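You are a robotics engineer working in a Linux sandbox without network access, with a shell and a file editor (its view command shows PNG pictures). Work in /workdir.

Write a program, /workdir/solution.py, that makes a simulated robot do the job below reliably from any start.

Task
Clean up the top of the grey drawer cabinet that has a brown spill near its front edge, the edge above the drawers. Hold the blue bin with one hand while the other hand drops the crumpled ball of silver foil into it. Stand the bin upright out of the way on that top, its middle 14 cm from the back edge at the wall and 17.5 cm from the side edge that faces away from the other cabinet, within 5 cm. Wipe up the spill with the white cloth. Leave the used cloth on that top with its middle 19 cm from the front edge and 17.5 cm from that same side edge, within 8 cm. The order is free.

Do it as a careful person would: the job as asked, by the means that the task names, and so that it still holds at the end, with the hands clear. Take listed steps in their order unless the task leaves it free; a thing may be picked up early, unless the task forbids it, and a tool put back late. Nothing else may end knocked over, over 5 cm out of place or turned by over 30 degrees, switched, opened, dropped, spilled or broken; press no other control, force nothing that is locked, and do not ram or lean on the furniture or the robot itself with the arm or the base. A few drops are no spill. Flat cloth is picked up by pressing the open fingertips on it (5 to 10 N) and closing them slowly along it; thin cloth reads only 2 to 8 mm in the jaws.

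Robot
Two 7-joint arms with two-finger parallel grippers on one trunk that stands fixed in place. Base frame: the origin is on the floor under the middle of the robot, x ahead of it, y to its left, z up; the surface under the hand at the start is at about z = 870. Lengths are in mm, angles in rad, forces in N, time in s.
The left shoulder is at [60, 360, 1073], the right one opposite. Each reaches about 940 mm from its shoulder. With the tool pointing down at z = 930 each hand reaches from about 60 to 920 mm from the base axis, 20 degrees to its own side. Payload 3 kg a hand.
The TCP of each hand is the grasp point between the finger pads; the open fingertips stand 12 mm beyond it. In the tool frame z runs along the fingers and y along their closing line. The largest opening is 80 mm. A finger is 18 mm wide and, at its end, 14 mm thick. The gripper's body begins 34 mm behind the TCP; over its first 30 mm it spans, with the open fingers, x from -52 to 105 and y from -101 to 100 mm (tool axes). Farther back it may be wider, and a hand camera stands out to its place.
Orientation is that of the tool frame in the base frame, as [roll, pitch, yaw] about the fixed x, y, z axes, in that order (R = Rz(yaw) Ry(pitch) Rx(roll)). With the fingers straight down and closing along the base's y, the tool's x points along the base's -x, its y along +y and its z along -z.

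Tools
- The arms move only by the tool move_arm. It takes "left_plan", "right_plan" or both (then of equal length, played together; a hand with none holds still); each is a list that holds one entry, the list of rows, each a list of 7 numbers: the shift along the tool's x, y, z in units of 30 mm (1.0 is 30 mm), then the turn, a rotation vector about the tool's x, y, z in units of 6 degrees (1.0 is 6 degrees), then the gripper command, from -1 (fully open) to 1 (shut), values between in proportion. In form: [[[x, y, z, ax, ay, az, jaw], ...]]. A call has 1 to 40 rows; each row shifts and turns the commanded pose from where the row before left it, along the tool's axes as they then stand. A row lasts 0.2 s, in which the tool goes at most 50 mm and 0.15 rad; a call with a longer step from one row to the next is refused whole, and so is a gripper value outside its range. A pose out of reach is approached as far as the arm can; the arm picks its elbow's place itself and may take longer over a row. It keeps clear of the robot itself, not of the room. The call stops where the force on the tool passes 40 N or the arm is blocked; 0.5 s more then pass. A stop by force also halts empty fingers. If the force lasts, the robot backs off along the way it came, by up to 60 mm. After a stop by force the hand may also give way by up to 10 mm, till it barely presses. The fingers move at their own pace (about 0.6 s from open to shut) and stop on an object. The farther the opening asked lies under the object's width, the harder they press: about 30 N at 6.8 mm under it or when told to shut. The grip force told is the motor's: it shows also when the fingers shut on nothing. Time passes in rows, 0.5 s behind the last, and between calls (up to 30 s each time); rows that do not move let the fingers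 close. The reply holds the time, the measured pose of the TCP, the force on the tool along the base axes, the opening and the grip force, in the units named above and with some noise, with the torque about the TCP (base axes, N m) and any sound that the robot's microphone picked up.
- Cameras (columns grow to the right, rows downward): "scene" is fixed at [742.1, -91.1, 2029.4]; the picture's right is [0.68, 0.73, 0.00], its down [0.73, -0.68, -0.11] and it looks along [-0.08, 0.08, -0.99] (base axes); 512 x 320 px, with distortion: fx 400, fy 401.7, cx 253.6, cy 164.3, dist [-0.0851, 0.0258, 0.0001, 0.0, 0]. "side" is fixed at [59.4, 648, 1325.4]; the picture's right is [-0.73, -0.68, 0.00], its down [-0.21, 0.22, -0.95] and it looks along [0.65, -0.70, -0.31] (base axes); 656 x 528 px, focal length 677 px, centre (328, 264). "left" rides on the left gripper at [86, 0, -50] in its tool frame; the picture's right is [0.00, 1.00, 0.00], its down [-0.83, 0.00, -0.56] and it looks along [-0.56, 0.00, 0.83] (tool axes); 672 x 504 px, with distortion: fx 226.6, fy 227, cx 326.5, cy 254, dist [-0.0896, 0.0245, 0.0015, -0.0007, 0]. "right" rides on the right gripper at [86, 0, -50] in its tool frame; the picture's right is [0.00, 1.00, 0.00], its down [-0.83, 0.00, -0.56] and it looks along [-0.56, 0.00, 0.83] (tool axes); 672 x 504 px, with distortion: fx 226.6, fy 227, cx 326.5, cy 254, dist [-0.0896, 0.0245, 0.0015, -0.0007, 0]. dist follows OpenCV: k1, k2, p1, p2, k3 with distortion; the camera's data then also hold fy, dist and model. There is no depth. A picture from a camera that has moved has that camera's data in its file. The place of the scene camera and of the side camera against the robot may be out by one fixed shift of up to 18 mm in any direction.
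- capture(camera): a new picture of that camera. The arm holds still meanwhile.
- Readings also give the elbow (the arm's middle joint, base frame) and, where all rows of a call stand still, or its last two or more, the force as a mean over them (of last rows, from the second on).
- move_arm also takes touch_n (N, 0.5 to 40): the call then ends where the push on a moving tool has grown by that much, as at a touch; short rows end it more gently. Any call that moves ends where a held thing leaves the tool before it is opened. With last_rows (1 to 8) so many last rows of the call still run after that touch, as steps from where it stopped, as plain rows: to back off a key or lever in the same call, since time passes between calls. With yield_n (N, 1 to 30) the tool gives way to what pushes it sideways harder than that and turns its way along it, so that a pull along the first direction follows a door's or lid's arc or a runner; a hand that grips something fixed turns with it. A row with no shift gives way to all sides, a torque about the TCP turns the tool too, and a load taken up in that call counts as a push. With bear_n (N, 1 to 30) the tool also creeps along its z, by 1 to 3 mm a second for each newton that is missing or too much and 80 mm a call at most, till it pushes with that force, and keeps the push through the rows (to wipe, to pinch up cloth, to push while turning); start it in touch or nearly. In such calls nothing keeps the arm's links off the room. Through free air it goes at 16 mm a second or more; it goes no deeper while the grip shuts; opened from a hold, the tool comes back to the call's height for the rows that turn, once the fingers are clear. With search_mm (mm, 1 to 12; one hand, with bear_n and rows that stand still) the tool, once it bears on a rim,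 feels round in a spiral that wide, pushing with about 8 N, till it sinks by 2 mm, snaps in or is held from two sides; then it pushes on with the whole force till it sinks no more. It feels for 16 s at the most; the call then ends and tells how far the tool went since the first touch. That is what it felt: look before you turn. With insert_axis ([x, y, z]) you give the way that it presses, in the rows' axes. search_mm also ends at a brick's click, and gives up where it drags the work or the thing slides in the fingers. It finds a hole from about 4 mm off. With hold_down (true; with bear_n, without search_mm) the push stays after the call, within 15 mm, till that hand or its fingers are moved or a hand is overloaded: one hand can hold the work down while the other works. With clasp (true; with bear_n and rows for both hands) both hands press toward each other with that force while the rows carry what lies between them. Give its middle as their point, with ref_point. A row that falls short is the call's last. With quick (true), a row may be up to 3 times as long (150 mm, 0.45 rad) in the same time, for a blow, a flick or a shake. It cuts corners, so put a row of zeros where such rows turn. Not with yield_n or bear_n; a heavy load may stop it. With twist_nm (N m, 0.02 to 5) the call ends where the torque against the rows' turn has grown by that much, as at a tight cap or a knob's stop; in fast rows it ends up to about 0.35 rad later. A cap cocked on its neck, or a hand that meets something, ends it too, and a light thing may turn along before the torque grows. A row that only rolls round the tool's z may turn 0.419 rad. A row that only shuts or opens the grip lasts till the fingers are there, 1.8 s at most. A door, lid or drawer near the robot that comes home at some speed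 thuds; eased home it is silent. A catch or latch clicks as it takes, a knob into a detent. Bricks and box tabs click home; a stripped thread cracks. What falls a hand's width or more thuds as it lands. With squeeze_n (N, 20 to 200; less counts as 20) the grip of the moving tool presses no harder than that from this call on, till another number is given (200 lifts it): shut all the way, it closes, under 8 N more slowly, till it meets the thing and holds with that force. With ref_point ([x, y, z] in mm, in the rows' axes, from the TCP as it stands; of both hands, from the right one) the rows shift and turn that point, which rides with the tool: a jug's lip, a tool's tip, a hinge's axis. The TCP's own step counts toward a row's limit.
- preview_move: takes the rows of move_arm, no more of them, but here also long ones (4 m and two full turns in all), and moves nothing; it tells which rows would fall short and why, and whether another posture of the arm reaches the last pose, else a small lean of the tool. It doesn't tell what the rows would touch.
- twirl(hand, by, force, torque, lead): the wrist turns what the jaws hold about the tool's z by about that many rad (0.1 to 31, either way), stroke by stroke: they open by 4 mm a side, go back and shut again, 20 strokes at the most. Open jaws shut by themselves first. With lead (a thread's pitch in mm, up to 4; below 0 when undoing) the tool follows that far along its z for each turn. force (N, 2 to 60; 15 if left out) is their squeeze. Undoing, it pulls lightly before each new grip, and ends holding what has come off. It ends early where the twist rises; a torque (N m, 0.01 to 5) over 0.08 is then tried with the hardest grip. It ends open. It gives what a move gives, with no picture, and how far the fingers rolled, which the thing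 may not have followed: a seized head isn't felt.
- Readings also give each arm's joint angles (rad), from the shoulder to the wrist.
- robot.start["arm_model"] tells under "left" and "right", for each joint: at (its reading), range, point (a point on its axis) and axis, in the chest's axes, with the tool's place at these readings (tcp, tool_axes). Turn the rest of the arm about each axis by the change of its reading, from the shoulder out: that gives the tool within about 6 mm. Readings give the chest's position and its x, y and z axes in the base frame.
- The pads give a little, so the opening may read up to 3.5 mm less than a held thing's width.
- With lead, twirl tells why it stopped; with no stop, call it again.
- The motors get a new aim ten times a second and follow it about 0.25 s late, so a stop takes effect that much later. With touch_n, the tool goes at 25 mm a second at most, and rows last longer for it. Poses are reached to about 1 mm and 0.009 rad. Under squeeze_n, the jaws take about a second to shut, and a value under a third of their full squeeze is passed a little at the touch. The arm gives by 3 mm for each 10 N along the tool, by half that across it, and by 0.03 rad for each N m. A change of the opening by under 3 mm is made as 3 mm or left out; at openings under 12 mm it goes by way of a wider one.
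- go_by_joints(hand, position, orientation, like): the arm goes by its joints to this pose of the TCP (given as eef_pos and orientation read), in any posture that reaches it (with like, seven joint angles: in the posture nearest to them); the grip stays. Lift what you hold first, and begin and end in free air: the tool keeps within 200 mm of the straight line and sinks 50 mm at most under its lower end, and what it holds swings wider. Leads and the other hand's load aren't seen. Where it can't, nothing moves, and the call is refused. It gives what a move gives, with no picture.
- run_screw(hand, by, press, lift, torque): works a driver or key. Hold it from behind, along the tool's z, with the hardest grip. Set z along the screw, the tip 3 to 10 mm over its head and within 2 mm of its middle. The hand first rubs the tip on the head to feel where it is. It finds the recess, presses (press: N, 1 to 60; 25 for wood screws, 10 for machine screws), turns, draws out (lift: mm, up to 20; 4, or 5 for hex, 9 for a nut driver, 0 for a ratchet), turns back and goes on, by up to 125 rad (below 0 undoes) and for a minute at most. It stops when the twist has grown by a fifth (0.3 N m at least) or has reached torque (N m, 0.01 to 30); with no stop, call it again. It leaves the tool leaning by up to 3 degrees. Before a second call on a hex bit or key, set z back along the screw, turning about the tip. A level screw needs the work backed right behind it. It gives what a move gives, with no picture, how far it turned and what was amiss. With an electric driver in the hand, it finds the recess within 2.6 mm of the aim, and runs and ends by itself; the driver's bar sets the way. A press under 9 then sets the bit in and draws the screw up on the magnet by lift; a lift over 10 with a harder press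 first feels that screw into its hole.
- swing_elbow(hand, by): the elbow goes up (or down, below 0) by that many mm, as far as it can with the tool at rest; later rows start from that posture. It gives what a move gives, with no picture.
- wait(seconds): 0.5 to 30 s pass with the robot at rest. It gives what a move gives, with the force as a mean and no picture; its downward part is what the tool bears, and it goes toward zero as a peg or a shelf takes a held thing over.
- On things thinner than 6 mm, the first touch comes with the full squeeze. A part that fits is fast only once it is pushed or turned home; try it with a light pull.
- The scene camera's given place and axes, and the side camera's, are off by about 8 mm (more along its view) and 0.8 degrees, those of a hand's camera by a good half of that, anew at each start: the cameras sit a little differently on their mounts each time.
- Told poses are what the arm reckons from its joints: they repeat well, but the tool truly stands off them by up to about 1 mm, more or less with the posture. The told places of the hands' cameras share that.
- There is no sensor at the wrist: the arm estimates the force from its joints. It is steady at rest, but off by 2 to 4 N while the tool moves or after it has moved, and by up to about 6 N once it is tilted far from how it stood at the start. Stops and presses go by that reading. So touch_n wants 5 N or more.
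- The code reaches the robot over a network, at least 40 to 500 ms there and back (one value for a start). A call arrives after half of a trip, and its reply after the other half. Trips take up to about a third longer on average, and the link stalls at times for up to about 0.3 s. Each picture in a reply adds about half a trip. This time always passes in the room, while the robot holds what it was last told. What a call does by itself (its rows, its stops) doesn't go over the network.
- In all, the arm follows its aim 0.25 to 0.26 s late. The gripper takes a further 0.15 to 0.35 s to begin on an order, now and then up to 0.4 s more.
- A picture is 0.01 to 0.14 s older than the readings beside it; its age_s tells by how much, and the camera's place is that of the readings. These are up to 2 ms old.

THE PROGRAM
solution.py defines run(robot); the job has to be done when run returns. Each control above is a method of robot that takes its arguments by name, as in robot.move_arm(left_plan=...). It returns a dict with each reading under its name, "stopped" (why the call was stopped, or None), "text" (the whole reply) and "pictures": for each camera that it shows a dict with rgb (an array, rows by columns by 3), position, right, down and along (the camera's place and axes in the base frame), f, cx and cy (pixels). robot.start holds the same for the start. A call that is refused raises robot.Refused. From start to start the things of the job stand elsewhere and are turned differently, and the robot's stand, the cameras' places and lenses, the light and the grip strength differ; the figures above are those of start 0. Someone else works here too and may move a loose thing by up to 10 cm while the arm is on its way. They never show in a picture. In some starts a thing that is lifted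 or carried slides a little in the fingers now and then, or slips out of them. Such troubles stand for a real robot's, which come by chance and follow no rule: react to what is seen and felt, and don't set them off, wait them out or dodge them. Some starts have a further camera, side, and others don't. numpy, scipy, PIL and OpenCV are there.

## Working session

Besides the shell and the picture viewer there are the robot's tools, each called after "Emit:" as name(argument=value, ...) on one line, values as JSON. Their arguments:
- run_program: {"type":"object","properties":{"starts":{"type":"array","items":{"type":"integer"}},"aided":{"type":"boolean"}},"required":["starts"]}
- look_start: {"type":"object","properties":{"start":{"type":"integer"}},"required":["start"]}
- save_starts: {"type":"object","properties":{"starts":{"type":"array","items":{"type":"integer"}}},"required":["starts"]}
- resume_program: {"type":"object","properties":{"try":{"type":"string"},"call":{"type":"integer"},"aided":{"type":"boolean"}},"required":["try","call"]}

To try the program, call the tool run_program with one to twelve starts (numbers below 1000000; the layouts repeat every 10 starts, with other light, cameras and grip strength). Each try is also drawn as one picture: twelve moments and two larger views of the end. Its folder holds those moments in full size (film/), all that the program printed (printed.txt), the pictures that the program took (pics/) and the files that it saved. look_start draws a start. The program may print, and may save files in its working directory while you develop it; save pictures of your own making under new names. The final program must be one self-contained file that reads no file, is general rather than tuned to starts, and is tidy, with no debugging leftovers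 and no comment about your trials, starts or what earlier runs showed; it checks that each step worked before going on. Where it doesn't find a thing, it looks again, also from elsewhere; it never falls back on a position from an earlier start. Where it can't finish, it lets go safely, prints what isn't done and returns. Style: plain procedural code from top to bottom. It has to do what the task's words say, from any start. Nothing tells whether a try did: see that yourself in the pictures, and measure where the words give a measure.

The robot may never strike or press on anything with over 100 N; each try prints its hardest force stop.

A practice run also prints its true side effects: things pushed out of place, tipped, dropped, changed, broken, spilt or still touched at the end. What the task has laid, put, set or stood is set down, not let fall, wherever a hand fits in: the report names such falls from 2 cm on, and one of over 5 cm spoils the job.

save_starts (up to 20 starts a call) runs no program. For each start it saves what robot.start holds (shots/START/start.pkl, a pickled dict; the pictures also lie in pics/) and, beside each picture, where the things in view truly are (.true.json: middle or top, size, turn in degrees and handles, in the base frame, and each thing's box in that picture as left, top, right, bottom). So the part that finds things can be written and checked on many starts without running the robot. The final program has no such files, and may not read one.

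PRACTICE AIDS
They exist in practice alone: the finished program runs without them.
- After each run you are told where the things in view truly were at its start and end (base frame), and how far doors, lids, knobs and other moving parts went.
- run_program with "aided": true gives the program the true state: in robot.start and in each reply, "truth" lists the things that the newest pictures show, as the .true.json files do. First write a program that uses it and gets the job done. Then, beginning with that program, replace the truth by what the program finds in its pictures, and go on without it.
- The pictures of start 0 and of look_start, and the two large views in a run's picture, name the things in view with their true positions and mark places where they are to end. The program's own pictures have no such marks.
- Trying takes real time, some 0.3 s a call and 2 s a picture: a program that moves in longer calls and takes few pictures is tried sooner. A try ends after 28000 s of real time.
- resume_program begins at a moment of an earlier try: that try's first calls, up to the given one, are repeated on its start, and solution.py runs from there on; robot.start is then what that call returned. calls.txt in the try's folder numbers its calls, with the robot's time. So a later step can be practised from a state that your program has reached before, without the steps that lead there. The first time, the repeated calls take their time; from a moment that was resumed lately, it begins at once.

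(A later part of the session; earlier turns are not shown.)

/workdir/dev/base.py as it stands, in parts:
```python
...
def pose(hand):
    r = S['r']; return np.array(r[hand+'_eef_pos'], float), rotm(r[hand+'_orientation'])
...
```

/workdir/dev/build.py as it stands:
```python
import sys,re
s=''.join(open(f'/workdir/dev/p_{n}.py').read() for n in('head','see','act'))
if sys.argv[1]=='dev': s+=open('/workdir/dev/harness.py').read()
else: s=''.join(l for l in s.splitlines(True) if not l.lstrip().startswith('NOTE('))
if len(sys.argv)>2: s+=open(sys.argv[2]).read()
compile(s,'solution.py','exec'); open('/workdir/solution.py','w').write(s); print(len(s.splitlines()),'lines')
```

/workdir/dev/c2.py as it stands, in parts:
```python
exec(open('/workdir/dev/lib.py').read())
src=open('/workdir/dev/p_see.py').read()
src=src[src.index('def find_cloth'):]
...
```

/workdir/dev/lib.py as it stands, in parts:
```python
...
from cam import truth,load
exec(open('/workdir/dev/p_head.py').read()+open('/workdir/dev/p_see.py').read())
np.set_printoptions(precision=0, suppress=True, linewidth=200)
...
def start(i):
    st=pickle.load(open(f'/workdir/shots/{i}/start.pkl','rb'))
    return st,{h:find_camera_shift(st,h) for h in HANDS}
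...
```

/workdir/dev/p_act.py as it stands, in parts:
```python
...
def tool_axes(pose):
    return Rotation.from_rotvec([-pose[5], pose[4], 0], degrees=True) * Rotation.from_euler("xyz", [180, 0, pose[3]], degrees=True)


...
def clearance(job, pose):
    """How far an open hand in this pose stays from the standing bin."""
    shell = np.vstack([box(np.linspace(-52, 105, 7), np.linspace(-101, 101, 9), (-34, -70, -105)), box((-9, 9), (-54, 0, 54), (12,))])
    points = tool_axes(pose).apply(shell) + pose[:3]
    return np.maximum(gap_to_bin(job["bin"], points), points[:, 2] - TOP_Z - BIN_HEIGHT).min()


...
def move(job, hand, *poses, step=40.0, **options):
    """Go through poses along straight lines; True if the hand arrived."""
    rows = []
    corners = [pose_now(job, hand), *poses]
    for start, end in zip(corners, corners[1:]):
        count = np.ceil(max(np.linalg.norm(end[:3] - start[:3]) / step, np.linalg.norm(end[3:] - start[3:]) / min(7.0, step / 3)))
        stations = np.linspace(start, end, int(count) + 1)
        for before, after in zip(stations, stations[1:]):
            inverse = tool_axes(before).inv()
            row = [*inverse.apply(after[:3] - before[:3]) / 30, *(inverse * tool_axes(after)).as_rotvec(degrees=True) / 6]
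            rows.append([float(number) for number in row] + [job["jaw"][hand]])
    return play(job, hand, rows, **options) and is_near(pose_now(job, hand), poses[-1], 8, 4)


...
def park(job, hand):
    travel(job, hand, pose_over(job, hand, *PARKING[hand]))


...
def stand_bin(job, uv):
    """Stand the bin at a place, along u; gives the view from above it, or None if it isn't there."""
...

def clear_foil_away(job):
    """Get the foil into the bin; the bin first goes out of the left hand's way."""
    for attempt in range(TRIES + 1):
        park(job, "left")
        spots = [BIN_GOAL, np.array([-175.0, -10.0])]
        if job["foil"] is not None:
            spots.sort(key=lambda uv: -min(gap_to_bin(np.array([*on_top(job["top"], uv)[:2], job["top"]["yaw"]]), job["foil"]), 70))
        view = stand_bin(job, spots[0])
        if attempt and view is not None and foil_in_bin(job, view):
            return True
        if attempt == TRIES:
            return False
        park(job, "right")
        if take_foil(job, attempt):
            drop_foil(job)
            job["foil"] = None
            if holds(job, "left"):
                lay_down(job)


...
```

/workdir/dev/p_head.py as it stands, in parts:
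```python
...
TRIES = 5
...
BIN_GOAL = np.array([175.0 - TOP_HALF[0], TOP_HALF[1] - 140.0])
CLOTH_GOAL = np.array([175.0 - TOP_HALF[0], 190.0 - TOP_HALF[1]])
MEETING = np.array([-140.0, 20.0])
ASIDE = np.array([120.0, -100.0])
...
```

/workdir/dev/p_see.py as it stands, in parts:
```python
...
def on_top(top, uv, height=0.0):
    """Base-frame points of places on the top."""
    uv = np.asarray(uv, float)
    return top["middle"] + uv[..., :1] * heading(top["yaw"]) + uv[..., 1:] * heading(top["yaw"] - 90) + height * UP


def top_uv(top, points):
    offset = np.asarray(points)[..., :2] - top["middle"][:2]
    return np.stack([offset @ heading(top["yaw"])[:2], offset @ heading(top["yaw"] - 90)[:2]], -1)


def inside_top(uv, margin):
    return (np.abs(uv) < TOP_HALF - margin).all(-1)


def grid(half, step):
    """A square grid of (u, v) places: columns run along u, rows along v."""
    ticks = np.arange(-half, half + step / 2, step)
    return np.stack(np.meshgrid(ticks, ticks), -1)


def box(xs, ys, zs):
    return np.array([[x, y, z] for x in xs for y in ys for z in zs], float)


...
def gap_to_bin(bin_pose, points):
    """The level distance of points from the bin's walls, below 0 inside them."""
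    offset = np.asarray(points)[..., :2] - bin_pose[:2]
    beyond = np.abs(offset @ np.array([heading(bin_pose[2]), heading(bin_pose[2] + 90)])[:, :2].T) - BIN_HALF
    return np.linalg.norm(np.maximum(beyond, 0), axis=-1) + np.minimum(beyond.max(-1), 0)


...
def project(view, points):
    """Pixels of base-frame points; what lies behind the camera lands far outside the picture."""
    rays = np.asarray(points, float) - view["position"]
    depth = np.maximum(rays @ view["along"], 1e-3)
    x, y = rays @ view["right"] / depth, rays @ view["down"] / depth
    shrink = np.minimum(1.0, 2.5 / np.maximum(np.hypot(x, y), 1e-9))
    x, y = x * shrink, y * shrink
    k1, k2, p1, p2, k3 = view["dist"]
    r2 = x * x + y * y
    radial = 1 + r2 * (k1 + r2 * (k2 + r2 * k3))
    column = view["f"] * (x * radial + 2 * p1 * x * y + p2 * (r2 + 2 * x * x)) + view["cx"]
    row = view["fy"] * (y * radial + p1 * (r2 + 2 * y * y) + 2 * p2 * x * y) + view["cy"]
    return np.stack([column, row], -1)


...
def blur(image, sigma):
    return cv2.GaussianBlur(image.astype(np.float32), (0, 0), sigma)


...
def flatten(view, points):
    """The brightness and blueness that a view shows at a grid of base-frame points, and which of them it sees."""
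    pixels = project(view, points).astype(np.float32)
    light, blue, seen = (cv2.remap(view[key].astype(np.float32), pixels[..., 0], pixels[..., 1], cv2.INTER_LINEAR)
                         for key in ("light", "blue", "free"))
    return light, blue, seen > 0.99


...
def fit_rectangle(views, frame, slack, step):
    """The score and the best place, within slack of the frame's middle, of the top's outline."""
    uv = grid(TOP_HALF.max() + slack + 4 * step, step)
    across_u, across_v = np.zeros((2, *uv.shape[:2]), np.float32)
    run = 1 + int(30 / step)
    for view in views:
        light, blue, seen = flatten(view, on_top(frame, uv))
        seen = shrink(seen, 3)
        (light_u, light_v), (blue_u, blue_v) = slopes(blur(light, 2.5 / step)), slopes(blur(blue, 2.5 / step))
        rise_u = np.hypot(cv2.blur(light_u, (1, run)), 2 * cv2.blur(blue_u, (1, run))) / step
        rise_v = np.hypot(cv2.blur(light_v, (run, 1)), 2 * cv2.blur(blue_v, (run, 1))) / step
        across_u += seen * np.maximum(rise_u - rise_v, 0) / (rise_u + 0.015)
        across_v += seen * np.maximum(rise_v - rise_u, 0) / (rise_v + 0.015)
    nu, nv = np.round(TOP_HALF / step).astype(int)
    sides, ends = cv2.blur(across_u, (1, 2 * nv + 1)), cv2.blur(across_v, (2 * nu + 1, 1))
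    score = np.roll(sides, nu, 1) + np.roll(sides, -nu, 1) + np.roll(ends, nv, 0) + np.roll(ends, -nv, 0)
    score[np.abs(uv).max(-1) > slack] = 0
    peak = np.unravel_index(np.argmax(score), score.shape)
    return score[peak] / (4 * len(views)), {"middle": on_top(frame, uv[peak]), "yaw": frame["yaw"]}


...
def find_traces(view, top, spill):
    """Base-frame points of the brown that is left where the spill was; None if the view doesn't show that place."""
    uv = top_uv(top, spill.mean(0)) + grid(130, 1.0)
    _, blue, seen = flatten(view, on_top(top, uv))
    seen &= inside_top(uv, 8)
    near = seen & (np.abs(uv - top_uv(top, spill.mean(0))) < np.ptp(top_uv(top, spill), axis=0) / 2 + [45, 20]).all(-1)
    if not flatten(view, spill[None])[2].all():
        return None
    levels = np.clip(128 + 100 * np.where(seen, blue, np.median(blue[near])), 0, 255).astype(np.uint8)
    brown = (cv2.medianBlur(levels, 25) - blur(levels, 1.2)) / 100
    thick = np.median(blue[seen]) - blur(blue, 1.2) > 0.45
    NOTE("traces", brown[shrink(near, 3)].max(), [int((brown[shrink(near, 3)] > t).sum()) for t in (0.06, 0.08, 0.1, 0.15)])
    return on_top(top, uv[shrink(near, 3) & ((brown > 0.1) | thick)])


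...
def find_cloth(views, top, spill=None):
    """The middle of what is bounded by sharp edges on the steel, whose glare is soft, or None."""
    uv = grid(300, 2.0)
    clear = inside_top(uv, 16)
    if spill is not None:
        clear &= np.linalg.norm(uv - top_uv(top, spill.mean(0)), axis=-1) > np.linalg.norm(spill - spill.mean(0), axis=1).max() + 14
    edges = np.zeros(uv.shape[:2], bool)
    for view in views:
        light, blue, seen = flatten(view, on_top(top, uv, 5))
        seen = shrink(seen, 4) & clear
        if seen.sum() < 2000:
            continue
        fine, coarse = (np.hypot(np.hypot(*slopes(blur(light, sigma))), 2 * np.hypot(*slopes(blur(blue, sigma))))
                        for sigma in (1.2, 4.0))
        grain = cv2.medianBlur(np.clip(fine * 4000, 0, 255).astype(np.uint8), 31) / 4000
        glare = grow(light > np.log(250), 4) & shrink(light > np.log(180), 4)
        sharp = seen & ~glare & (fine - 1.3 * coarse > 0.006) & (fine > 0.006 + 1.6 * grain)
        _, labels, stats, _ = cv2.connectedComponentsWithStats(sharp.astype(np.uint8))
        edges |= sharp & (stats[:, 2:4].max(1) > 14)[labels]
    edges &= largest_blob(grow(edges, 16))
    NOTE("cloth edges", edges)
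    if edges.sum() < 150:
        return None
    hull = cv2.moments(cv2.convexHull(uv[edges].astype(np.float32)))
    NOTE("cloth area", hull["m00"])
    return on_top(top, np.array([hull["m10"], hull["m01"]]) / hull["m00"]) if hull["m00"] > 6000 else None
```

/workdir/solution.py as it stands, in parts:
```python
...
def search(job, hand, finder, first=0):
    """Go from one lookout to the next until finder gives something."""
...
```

```bash
cd /workdir; cat > dev/short.py <<'EOF'
import sys,re
L=open(f'/workdir/runs/{sys.argv[1]}/trace.txt').read().splitlines()
a,b=(float(x) for x in sys.argv[2:4]); t=0
for l in L:
    m=re.match(r'(\d+\.\d) ',l)
    if m: t=float(m.group(1))
    if not a<=t<=b or 'bin fit' in l or 'cloth area' in l: continue
    l=re.sub(r" n=\d+| F=\[[^\]]*\]|\{[^}]*\}|\.(?=[ \]])","",l); l=re.sub(r'STOP stopped in row.*force.*','TOUCH',l); l=re.sub(r' +',' ',l)
    print(l[:135])
EOF
python3 dev/short.py 012_start59 50 290 | grep -vE "set_jaw|>lower" | head -120
```

```text
55.4 drop_foil>carry_low L uv=[ 7 -156] z=901 [95 0 -0] w=38.4/80.0 
57.9 take_bin>hover_over_bin>travel R uv=[-124 100] z=1047 [225 0 0] w=38.4/80.0 
 look7 bring_bin>take_bin>hover_over_bin right bin=[-121 151]933/-45.0/0 wad=[ 6 -154]897/-106.0/15 cloth=[130 -20]871//
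59.2 drop_foil>bring_bin>take_bin R uv=[-126 76] z=1016 [225 -0 0] w=38.4/80.0 
62.2 drop_foil>bring_bin>take_bin R uv=[-124 76] z=978 [224 -0 0] w=38.4/80.0 
67.7 drop_foil>bring_bin R uv=[-197 -26] z=1017 [275 0 -0] w=38.4/3.0 
FAULT drop_foil right
69.2 drop_foil L uv=[ -1 -143] z=977 [95 -1 8] w=38.4/3.0 
72.9 drop_foil R uv=[-196 -27] z=1018 [275 1 -1] w=38.4/0.0 
82.7 lay_down L uv=[ -1 -144] z=960 [95 -1 8] w=79.6/0.0 
85.8 park>travel L uv=[ 172 -220] z=1250 [135 -0 -0] w=79.6/0.0 
88.5 take_bin>hover_over_bin>travel R uv=[-178 -10] z=1047 [275 0 0] w=79.6/80.0 
 look8 bring_bin>take_bin>hover_over_bin right bin=[-154 -3]933/10.0/0 wad=[ -5 -141]883/-106.0/17 cloth=[130 -20]871//
89.9 take_bin>hover_over_bin>travel R uv=[-197 -27] z=1047 [280 -0 -0] w=79.6/80.0 
 look9 bring_bin>take_bin>hover_over_bin right bin=[-154 -3]933/10.0/0 wad=[ -5 -141]883/-106.0/17 cloth=[130 -20]871//
91.2 stand_bin>bring_bin>take_bin R uv=[-217 -41] z=1017 [280 -0 -0] w=79.6/80.0 
93.5 stand_bin>bring_bin>take_bin R uv=[-216 -41] z=976 [280 -0 -0] w=79.6/80.0 
99.2 stand_bin>bring_bin R uv=[-125 76] z=1015 [225 0 -0] w=79.6/3.0 
105.5 stand_bin>set_bin_down R uv=[-125 77] z=1022 [225 0 0] w=79.6/80.0 
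106.4 stand_bin>hover_over_bin>travel R uv=[-125 101] z=1047 [225 1 0] w=79.6/80.0 
 look10 stand_bin>hover_over_bin right bin=[-120 150]932/-45.0/0 wad=[ -5 -141]883/-106.0/17 cloth=[130 -20]871//
 # foil 0.15 0.14
108.2 foil_in_bin R uv=[-70 100] z=1047 [225 0 0] w=79.6/80.0 
 look11 foil_in_bin right bin=[-120 150]932/-45.0/0 wad=[ -5 -141]883/-106.0/17 cloth=[130 -20]871//
 # foil 0.21 0.18
110.0 foil_in_bin R uv=[-165 100] z=1046 [225 0 0] w=79.6/80.0 
 look12 foil_in_bin right bin=[-120 150]932/-45.0/0 wad=[ -5 -141]883/-106.0/17 cloth=[130 -20]871//
 # foil 0.19 0.10
112.9 park>travel R uv=[-400 32] z=1251 [225 -0 -0] w=79.6/80.0 
114.2 take_foil>search>travel L uv=[ 59 -180] z=1250 [135 -0 -0] w=79.6/80.0 
 look13 search>spot_foil>look_past_bin left bin=[-120 150]932/-45.0/0 wad=[ -5 -141]883/-106.0/17 cloth=[130 -20]871//
 # foil 0.62 0.15
117.0 take_foil>travel L uv=[ -1 -142] z=1018 [135 -0 -0] w=79.6/80.0 
 look14 take_foil>spot_foil>look_past_bin left bin=[-120 150]932/-45.0/0 wad=[ -5 -141]883/-106.0/17 cloth=[130 -20]871//
 # foil 0.85 0.12
118.9 take_foil>travel L uv=[ -3 -146] z=936 [135 0 -0] w=79.6/80.0 
 look15 take_foil>spot_foil>look_past_bin left bin=[-120 150]932/-45.0/0 wad=[ -5 -141]883/-106.0/17 cloth=[130 -20]871//
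 # foil 0.95 0.13
120.6 take_foil L uv=[ -4 -141] z=923 [135 0 0] w=79.6/80.0 
122.9 take_foil L uv=[ -4 -142] z=887 [135 0 0] w=79.6/80.0 
128.1 drop_foil>carry_low L uv=[ 7 -156] z=901 [95 0 0] w=44.4/80.0 
130.6 take_bin>hover_over_bin>travel R uv=[-120 101] z=1048 [225 0 0] w=44.4/80.0 
 look16 bring_bin>take_bin>hover_over_bin right bin=[-120 150]932/-45.0/0 wad=[ 8 -155]896/-145.0/16 cloth=[130 -20]871//
132.1 drop_foil>bring_bin>take_bin R uv=[-126 75] z=1016 [225 -0 0] w=44.4/80.0 
134.4 drop_foil>bring_bin>take_bin R uv=[-125 75] z=977 [225 -0 0] w=44.4/80.0 
139.9 drop_foil>bring_bin R uv=[-198 -26] z=1018 [275 0 -1] w=44.4/3.0 
142.2 drop_foil L uv=[ -18 -118] z=1070 [95 -2 25] w=44.4/3.0 
 look17 drop_foil left bin=[-139 16]971/5.0/2 wad=[ -19 -115]1066/-144.0/35 cloth=[130 -20]871//
 # held bin off [ 0 10 2]
144.8 drop_foil L uv=[-91 -32] z=1055 [95 -2 25] w=44.4/3.0 
147.5 drop_foil L uv=[ -18 -118] z=1070 [95 -2 25] w=68.4/3.0 
151.2 park>travel L uv=[ 171 -221] z=1250 [135 -0 0] w=80.0/3.0 
154.5 stand_bin>bring_bin R uv=[-125 76] z=1017 [225 -0 -0] w=80.0/3.0 
160.7 stand_bin>set_bin_down R uv=[-125 76] z=1022 [225 0 0] w=80.0/79.6 
161.7 stand_bin>hover_over_bin>travel R uv=[-125 101] z=1047 [225 0 0] w=80.0/79.6 
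 look18 stand_bin>hover_over_bin right bin=[-119 151]933/-45.0/0 wad=[-153 192]888/-173.0/166 cloth=[130 -20]871//
 # foil 0.95 0.15
 look19 stand_bin>hover_over_bin right bin=[-119 151]933/-45.0/0 wad=[-153 192]888/-173.0/166 cloth=[130 -20]871//
165.1 let_go>park>travel R uv=[-401 30] z=1249 [225 -0 -0] w=80.0/79.6 
166.4 wipe_up>search>travel L uv=[ 60 -181] z=1250 [135 -0 0] w=80.0/79.6 
 look20 wipe_up>search>look_past_bin left bin=[-119 151]933/-45.0/0 wad=[-153 192]888/-173.0/166 cloth=[130 -20]871//
 # spill (array([-120., -254]), array([ -60., -176])) (array([-116., -244]), array([ -60., -176]))
 look21 search>spot_cloth>look_past_bin left bin=[-119 151]933/-45.0/0 wad=[-153 192]888/-173.0/166 cloth=[130 -20]871//
169.7 wipe_up>take_cloth>travel L uv=[132 -21] z=1033 [135 -4 4] w=80.0/79.6 
 look22 take_cloth>spot_cloth>look_past_bin left bin=[-119 151]933/-45.0/0 wad=[-153 192]888/-173.0/166 cloth=[130 -20]871//
171.8 wipe_up>take_cloth L uv=[134 -23] z=908 [135 -4 4] w=80.0/79.6 
185.3 wipe_up>take_cloth L uv=[134 -21] z=884 [135 -4 4] w=3.0/79.6 
186.8 wipe_up>take_cloth L uv=[134 -24] z=938 [135 -4 5] w=2.4/79.6 
190.9 wipe_up>rub>carry_low L uv=[ -19 -246] z=919 [135 -0 0] w=2.4/79.6 
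202.6 wipe_up>rub L uv=[ -20 -185] z=884 [135 0 -0] w=2.4/79.6 
205.1 wipe_up>rub L uv=[-159 -184] z=884 [135 0 -0] w=2.4/79.6 
FAULT wipe_up>carry_low left
209.7 wipe_up>carry_low L uv=[ 69 -115] z=955 [135 0 -0] w=2.4/79.6 
213.5 wipe_up>carry_low L uv=[ 69 -116] z=1016 [135 0 -0] w=0.0/79.6 
217.6 take_cloth>search>travel L uv=[-121 -151] z=1169 [135 -0 -0] w=80.0/79.6 
 look23 search>spot_cloth>look_past_bin left bin=[-119 151]933/-45.0/0 wad=[-153 192]888/-173.0/166 cloth=[ 67 -124]878//
220.1 wipe_up>take_cloth>travel L uv=[ 65 -125] z=1032 [135 0 -0] w=80.0/79.6 
 look24 take_cloth>spot_cloth>look_past_bin left bin=[-119 151]933/-45.0/0 wad=[-153 192]888/-173.0/166 cloth=[ 67 -124]878//
222.2 wipe_up>take_cloth L uv=[ 63 -126] z=908 [135 0 0] w=80.0/79.6 
236.7 wipe_up>take_cloth L uv=[ 65 -125] z=884 [135 -0 -0] w=7.9/79.6 
238.3 wipe_up>take_cloth L uv=[ 64 -127] z=938 [135 0 0] w=7.3/79.6 
241.2 wipe_up>rub>carry_low L uv=[ -20 -245] z=920 [135 0 0] w=7.3/79.6 
252.9 wipe_up>rub L uv=[ -19 -185] z=885 [135 -0 -0] w=7.3/79.6 
255.4 wipe_up>rub L uv=[-158 -183] z=885 [135 -1 -0] w=7.5/79.6 
260.6 wipe_up>carry_low L uv=[ 119 -100] z=955 [135 0 -0] w=7.3/79.6 
263.5 wipe_up>remaining_dirt>travel R uv=[-151 -193] z=1020 [215 0 -0] w=7.3/79.6 
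 look25 wipe_up>remaining_dirt right bin=[-119 151]933/-45.0/0 wad=[-153 192]888/-173.0/166 cloth=[119 -96]935//
 # traces 0.02 [0, 0, 0, 0]
265.6 wipe_up>remaining_dirt>travel R uv=[-220 -183] z=1010 [215 -17 -11] w=7.3/79.6 
 look26 wipe_up>remaining_dirt right bin=[-119 151]933/-45.0/0 wad=[-153 192]888/-173.0/166 cloth=[120 -97]935//
 # traces 0.02 [0, 0, 0, 0]
268.7 remaining_dirt>park>travel R uv=[-401 30] z=1250 [225 -0 -0] w=7.3/79.6 
272.8 leave_cloth>carry_low L uv=[-161 -101] z=942 [135 0 -0] w=7.3/79.6 
280.9 leave_cloth>lay_down L uv=[-162 -102] z=960 [135 0 -0] w=80.0/79.6 
282.8 leave_cloth>search>travel L uv=[-120 -151] z=1170 [135 -0 0] w=80.0/79.6 
 look27 search>spot_cloth>look_past_bin left bin=[-119 151]933/-45.0/0 wad=[-153 192]888/-173.0/166 cloth=[-143 -98]879//
 # cloth miss [-19 -5]
285.6 let_go>park>travel L uv=[ 171 -220] z=1250 [135 -0 0] w=80.0/79.6 
 look28 last_look left bin=[-119 151]933/-45.0/0 wad=[-153 192]888/-173.0/166 cloth=[-143 -98]879//
 look29 last_look right bin=[-119 151]933/-45.0/0 wad=[-153 192]888/-173.0/166 cloth=[-143 -98]879//
 # last [ 6 -1] [-17 -7]
```

```bash
cd /workdir; python3 dev/short.py 012_start56 10 40 | head -30; echo ...; for s in 56 62 60 57; do echo == $s; awk '/FAULT/{c++} c==1' runs/012_start$s/trace.txt | grep -E "look|# foil" | grep -v "bin fit" | head -9 | cut -c1-140; done
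```

```text
11.0 bring_bin>take_bin>set_jaw R uv=[-223 -81] z=978 [243 -1 0] w=80.0/3.1 
14.4 stand_bin>bring_bin R uv=[-153 30] z=1014 [230 1 -0] w=80.0/0.0 STOP stopped in row 14 (right hand): the held thing left the tool;
16.0 hover_over_bin>travel>set_jaw R uv=[-153 29] z=1014 [230 1 -0] w=80.0/80.0 
16.9 take_bin>hover_over_bin>travel R uv=[-151 55] z=1046 [230 -0 -0] w=80.0/80.0 
 look1 bring_bin>take_bin>hover_over_bin right bin=[-150 87]933/-37.0/0 wad=[-182 -249]883/59.0/15 cloth=[132 -21]871//
18.1 stand_bin>bring_bin>take_bin R uv=[-164 15] z=1018 [233 -0 -0] w=80.0/80.0 
20.5 stand_bin>bring_bin>take_bin R uv=[-165 15] z=977 [233 0 0] w=80.0/80.0 
22.1 bring_bin>take_bin>set_jaw R uv=[-165 15] z=978 [233 -0 1] w=80.0/3.1 
24.4 stand_bin>bring_bin R uv=[-125 76] z=1016 [225 0 -1] w=80.0/7.8 
25.1 stand_bin>set_bin_down>lower R uv=[-125 77] z=1014 [225 1 -0] w=80.0/0.0 STOP stopped in row 1 (right hand): the held thing left t
26.7 stand_bin>set_bin_down>set_jaw R uv=[-125 77] z=1014 [225 1 -0] w=80.0/79.6 
27.5 stand_bin>set_bin_down R uv=[-125 77] z=1022 [225 1 -0] w=80.0/79.6 
28.3 stand_bin>hover_over_bin>travel R uv=[-125 101] z=1047 [226 -0 -0] w=80.0/79.6 
 look2 stand_bin>hover_over_bin right bin=[-117 149]933/-45.0/0 wad=[-182 -249]883/59.0/15 cloth=[132 -21]871//
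30.8 park>travel R uv=[-400 30] z=1250 [225 -0 -0] w=80.0/79.6 
34.0 take_foil>travel L uv=[-185 -252] z=1018 [135 -0 -0] w=80.0/79.6 
 look3 take_foil>spot_foil>look_past_bin left bin=[-117 149]933/-45.0/0 wad=[-182 -249]883/59.0/15 cloth=[132 -21]871//
 # foil 0.91 0.33
35.5 take_foil>travel L uv=[-182 -253] z=936 [135 0 -0] w=80.0/79.6 
 look4 take_foil>spot_foil>look_past_bin left bin=[-117 149]933/-45.0/0 wad=[-182 -249]883/59.0/15 cloth=[132 -21]871//
 # foil 0.94 0.38
36.6 take_foil L uv=[-182 -252] z=923 [135 -0 -0] w=80.0/79.6 
38.8 take_foil L uv=[-182 -252] z=886 [135 0 0] w=80.0/79.6 
...
== 56
  look6 stand_bin>hover_over_bin right bin=[-119.  148.]932/-45.0/0 wad=[-170. -114.]884/-53.0/166 cloth=[132. -21.]871//
    # foil 0.26 0.18
  look7 foil_in_bin right bin=[-119.  148.]932/-45.0/0 wad=[-170. -114.]884/-53.0/166 cloth=[132. -21.]871//
    # foil 0.23 0.21
  look8 foil_in_bin right bin=[-119.  148.]932/-45.0/0 wad=[-170. -114.]884/-53.0/166 cloth=[132. -21.]871//
    # foil 0.19 0.14
  look9 search>spot_foil>look_past_bin left bin=[-119.  148.]932/-45.0/0 wad=[-170. -114.]884/-53.0/166 cloth=[132. -21.]871//
    # foil 0.70 0.23
  look10 take_foil>spot_foil>look_past_bin left bin=[-119.  148.]932/-45.0/0 wad=[-170. -114.]884/-53.0/166 cloth=[132. -21.]871//
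== 62
  look5 stand_bin>hover_over_bin right bin=[-119.  150.]933/-45.0/0 wad=[-11. -43.]883/172.0/15 cloth=[138. -27.]871//
    # foil 0.13 0.11
  look6 foil_in_bin right bin=[-119.  150.]933/-45.0/0 wad=[-11. -43.]883/172.0/15 cloth=[138. -27.]871//
    # foil 0.13 0.11
  look7 foil_in_bin right bin=[-119.  150.]933/-45.0/0 wad=[-11. -43.]883/172.0/15 cloth=[138. -27.]871//
    # foil 0.13 0.08
  look8 search>spot_foil>look_past_bin left bin=[-119.  150.]933/-45.0/0 wad=[-11. -43.]883/172.0/15 cloth=[138. -27.]871//
    # foil 0.33 0.11
  look9 search>spot_foil>look_past_bin left bin=[-119.  150.]933/-45.0/0 wad=[-11. -43.]883/172.0/15 cloth=[138. -27.]871//
== 60
  look5 stand_bin>hover_over_bin right bin=[-125.  149.]933/135.0/0 wad=[   8. -155.]883/-22.0/12 cloth=[130. -25.]871//
    # foil 0.08 0.07
  look6 foil_in_bin right bin=[-125.  149.]933/135.0/0 wad=[   8. -155.]883/-22.0/12 cloth=[130. -25.]871//
    # foil 0.21 0.10
  look7 foil_in_bin right bin=[-125.  149.]933/135.0/0 wad=[   8. -155.]883/-22.0/12 cloth=[130. -25.]871//
    # foil 0.11 0.09
  look8 search>spot_foil>look_past_bin left bin=[-125.  149.]933/135.0/0 wad=[   8. -155.]883/-22.0/12 cloth=[130. -25.]871//
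    # foil 0.40 0.18
  look9 take_foil>spot_foil>look_past_bin left bin=[-125.  149.]933/135.0/0 wad=[   8. -155.]883/-22.0/12 cloth=[130. -25.]871//
== 57
  look5 stand_bin>hover_over_bin right bin=[-124.  150.]933/134.0/0 wad=[-258. -253.]883/-159.0/17 cloth=[133. -26.]871//
    # foil 0.15 0.12
  look6 foil_in_bin right bin=[-124.  150.]933/134.0/0 wad=[-258. -253.]883/-159.0/17 cloth=[133. -26.]871//
    # foil 0.21 0.12
  look7 foil_in_bin right bin=[-124.  150.]933/134.0/0 wad=[-258. -253.]883/-159.0/17 cloth=[133. -26.]871//
    # foil 0.16 0.15
  look8 search>spot_foil>look_past_bin left bin=[-124.  150.]933/134.0/0 wad=[-258. -253.]883/-159.0/17 cloth=[133. -26.]871//
    # foil 0.81 0.21
  look9 take_foil>spot_foil>look_past_bin left bin=[-124.  150.]933/134.0/0 wad=[-258. -253.]883/-159.0/17 cloth=[133. -26.]871//
```

```bash
cd /workdir; python3 dev/build.py final; python3 - <<'EOF'
import ast,builtins,re
src=open('solution.py').read(); t=ast.parse(src)
loads=[n.id for n in ast.walk(t) if isinstance(n,ast.Name) and isinstance(n.ctx,ast.Load)]
top=set()
for n in t.body:
    if isinstance(n,ast.FunctionDef): top.add(n.name)
    elif isinstance(n,ast.Assign): top|={x.id for x in ast.walk(n) if isinstance(x,ast.Name) and isinstance(x.ctx,ast.Store)}
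    elif isinstance(n,(ast.Import,ast.ImportFrom)): top|={(a.asname or a.name) for a in n.names}
print('unused top',[x for x in top if x not in loads])
for f in t.body:
    if isinstance(f,ast.FunctionDef):
        st={x.id for x in ast.walk(f) if isinstance(x,ast.Name) and isinstance(x.ctx,ast.Store)}|{a.arg for a in ast.walk(f) if isinstance(a,ast.arg)}|{g.name for g in ast.walk(f) if isinstance(g,ast.FunctionDef) and g is not f}
        ld={x.id for x in ast.walk(f) if isinstance(x,ast.Name) and isinstance(x.ctx,ast.Load)}
        un=st-ld-{'_'}; ud=ld-st-top-set(dir(builtins))
        if un or ud: print(f.name,'unused',un,'undefined',ud)
        sh=st&top
        if sh: print(f.name,'shadows',sh)
print([l for l in src.splitlines() if re.search(r'NOTE|truth|open\(|pickle|sleep|trial|earlier',l)])
print('long',[(i+1,len(l)) for i,l in enumerate(src.splitlines()) if len(l)>128])
EOF
grep -n "#" solution.py | grep -v -- "-----"
```

```text
922 lines
unused top []
project shadows {'shrink'}
fit_rectangle shadows {'run'}
[]
long [(375, 132), (422, 131), (456, 134), (479, 130), (773, 132)]
241:        # Shaded outer walls and the bin's mirror image in the steel are equally faint blue: they count neither way.
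864:        # The loose part trails behind the fingers, so they go a little past the place.
```

```bash
cd /workdir; python3 - <<'EOF'
def sub(p,pairs):
    s=open(p).read()
    for a,b in pairs:
        assert s.count(a)==1,(a,s.count(a)); s=s.replace(a,b)
    open(p,'w').write(s)
sub('dev/p_see.py',[
("""    shrink = np.minimum(1.0, 2.5 / np.maximum(np.hypot(x, y), 1e-9))
    x, y = x * shrink, y * shrink
""","""    scale = np.minimum(1.0, 2.5 / np.maximum(np.hypot(x, y), 1e-9))
    x, y = x * scale, y * scale
"""),
("    run = 1 + int(30 / step)\n","    span = 1 + int(30 / step)\n"),
("np.hypot(cv2.blur(light_u, (1, run)), 2 * cv2.blur(blue_u, (1, run)))","np.hypot(cv2.blur(light_u, (1, span)), 2 * cv2.blur(blue_u, (1, span)))"),
("np.hypot(cv2.blur(light_v, (run, 1)), 2 * cv2.blur(blue_v, (run, 1)))","np.hypot(cv2.blur(light_v, (span, 1)), 2 * cv2.blur(blue_v, (span, 1)))"),
("""        clear &= np.linalg.norm(uv - top_uv(top, spill.mean(0)), axis=-1) > np.linalg.norm(spill - spill.mean(0), axis=1).max() + 14
""","""        radius = np.linalg.norm(spill - spill.mean(0), axis=1).max()
        clear &= np.linalg.norm(uv - top_uv(top, spill.mean(0)), axis=-1) > radius + 14
"""),
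("""    uv = top_uv(top, spill.mean(0)) + grid(130, 1.0)
    _, blue, seen = flatten(view, on_top(top, uv))
    seen &= inside_top(uv, 8)
    near = seen & (np.abs(uv - top_uv(top, spill.mean(0))) < np.ptp(top_uv(top, spill), axis=0) / 2 + [45, 20]).all(-1)
    if not flatten(view, spill[None])[2].all():
        return None
""","""    if not flatten(view, spill[None])[2].all():
        return None
    middle = top_uv(top, spill.mean(0))
    uv = middle + grid(130, 1.0)
    _, blue, seen = flatten(view, on_top(top, uv))
    seen &= inside_top(uv, 8)
    near = seen & (np.abs(uv - middle) < np.ptp(top_uv(top, spill), axis=0) / 2 + [45, 20]).all(-1)
"""),
])
sub('dev/p_act.py',[
("""    return Rotation.from_rotvec([-pose[5], pose[4], 0], degrees=True) * Rotation.from_euler("xyz", [180, 0, pose[3]], degrees=True)
""","""    upright = Rotation.from_euler("xyz", [180, 0, pose[3]], degrees=True)
    return Rotation.from_rotvec([-pose[5], pose[4], 0], degrees=True) * upright
"""),
("""    shell = np.vstack([box(np.linspace(-52, 105, 7), np.linspace(-101, 101, 9), (-34, -70, -105)), box((-9, 9), (-54, 0, 54), (12,))])
    points = tool_axes(pose).apply(shell) + pose[:3]
""","""    body = box(np.linspace(-52, 105, 7), np.linspace(-101, 101, 9), (-34, -70, -105))
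    fingers = box((-9, 9), (-54, 0, 54), (12,))
    points = tool_axes(pose).apply(np.vstack([body, fingers])) + pose[:3]
"""),
("""        count = np.ceil(max(np.linalg.norm(end[:3] - start[:3]) / step, np.linalg.norm(end[3:] - start[3:]) / min(7.0, step / 3)))
        stations = np.linspace(start, end, int(count) + 1)
""","""        shift, turn = np.linalg.norm(end[:3] - start[:3]), np.linalg.norm(end[3:] - start[3:])
        stations = np.linspace(start, end, int(np.ceil(max(shift / step, turn / min(7.0, step / 3)))) + 1)
"""),
("""def clear_foil_away(job):
    \"\"\"Get the foil into the bin; the bin first goes out of the left hand's way.\"\"\"
    for attempt in range(TRIES + 1):
        park(job, "left")
        spots = [BIN_GOAL, np.array([-175.0, -10.0])]
        if job["foil"] is not None:
            spots.sort(key=lambda uv: -min(gap_to_bin(np.array([*on_top(job["top"], uv)[:2], job["top"]["yaw"]]), job["foil"]), 70))
        view = stand_bin(job, spots[0])
""","""def spot_clear_of_foil(job):
    \"\"\"Where the bin leaves the left hand room at the foil: its own place, or the spare one if the foil lies too near that.\"\"\"
    def room(uv):
        return min(gap_to_bin(np.array([*on_top(job["top"], uv)[:2], job["top"]["yaw"]]), job["foil"]), 70)
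    return BIN_GOAL if job["foil"] is None else max((BIN_GOAL, BIN_SPARE), key=room)


def clear_foil_away(job):
    \"\"\"Get the foil into the bin; the bin first goes out of the left hand's way.\"\"\"
    for attempt in range(TRIES + 1):
        park(job, "left")
        view = stand_bin(job, spot_clear_of_foil(job))
"""),
])
sub('dev/p_head.py',[("MEETING = np","BIN_SPARE = np.array([-175.0, -10.0])\nMEETING = np")])
EOF
python3 dev/build.py final; awk 'length>128{print FILENAME": "FNR}' solution.py; sed -n 1,48p solution.py; python3 -c "
import importlib.util as u; s=u.spec_from_file_location('s','/workdir/solution.py'); m=u.module_from_spec(s); s.loader.exec_module(m); print('ok')"; rm -rf __pycache__
```

```text
931 lines
"""Clean up the cabinet top: foil into the held bin, bin to the back, spill wiped, cloth laid down.

The right hand handles the bin, the left hand the foil and the cloth. Lengths are in mm, angles in degrees.
Places on the top are (u, v) from its middle: u runs toward the other cabinet, v from the drawers toward the wall.
A hand's pose is (x, y, z, turn, lean x, lean y): the TCP, the heading of the tool's x, and the lean of the
gripper's body away from the vertical. The bin's pose is (x, y, heading of its low front).
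"""
import cv2
import numpy as np
from scipy.optimize import minimize
from scipy.spatial.transform import Rotation

UP = np.array([0.0, 0.0, 1.0])
HANDS = ("left", "right")
SHOULDER = {"left": np.array([60.0, 360.0, 1073.0]), "right": np.array([60.0, -360.0, 1073.0])}
MIDDLE_TURN = {"left": 125.0, "right": 270.0}
PAD_SPAN = 90.2
PAD_DEPTH = 2.4
OPEN, SHUT = -1.0, 1.0
TRIES = 5
DROPPED, STOOD = "dropping the foil into the bin", "standing the bin at its place"
WIPED, LAID = "wiping up the spill", "laying the cloth at its place"

TOP_Z = 870.0
TOP_HALF = np.array([300.0, 290.0])
BIN_HALF = np.array([115.0, 73.5])
BIN_FOOT_HALF = np.array([105.0, 70.0])
BIN_HEIGHT = 125.0
BIN_FRONT_HEIGHT = 72.0
FOIL_HEIGHT = 14.0

BIN_GOAL = np.array([175.0 - TOP_HALF[0], TOP_HALF[1] - 140.0])
CLOTH_GOAL = np.array([175.0 - TOP_HALF[0], 190.0 - TOP_HALF[1]])
BIN_SPARE = np.array([-175.0, -10.0])
MEETING = np.array([-140.0, 20.0])
ASIDE = np.array([120.0, -100.0])
PARKING = {"left": ((170, -220), 380, 90), "right": ((-400, 30), 380, 180)}
LOOKOUTS = {"left": [((60, -180), 380, 90), ((-120, -150), 300, 90), ((120, -120), 300, 30), ((-200, -120), 250, 60)],
            "right": [((-215, 10), 380, 180), ((-250, -120), 330, 170), ((-200, 60), 250, 230)]}

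SAFE_Z = TOP_Z + BIN_HEIGHT + 45
BIN_GRIP_Z = TOP_Z + BIN_HEIGHT - 18
BIN_LIFT = 40.0
FOIL_GRIP_Z = TOP_Z + 17
TOUCH_Z = TOP_Z + 13


# ---------------------------------------------------------------- geometry
ok
```

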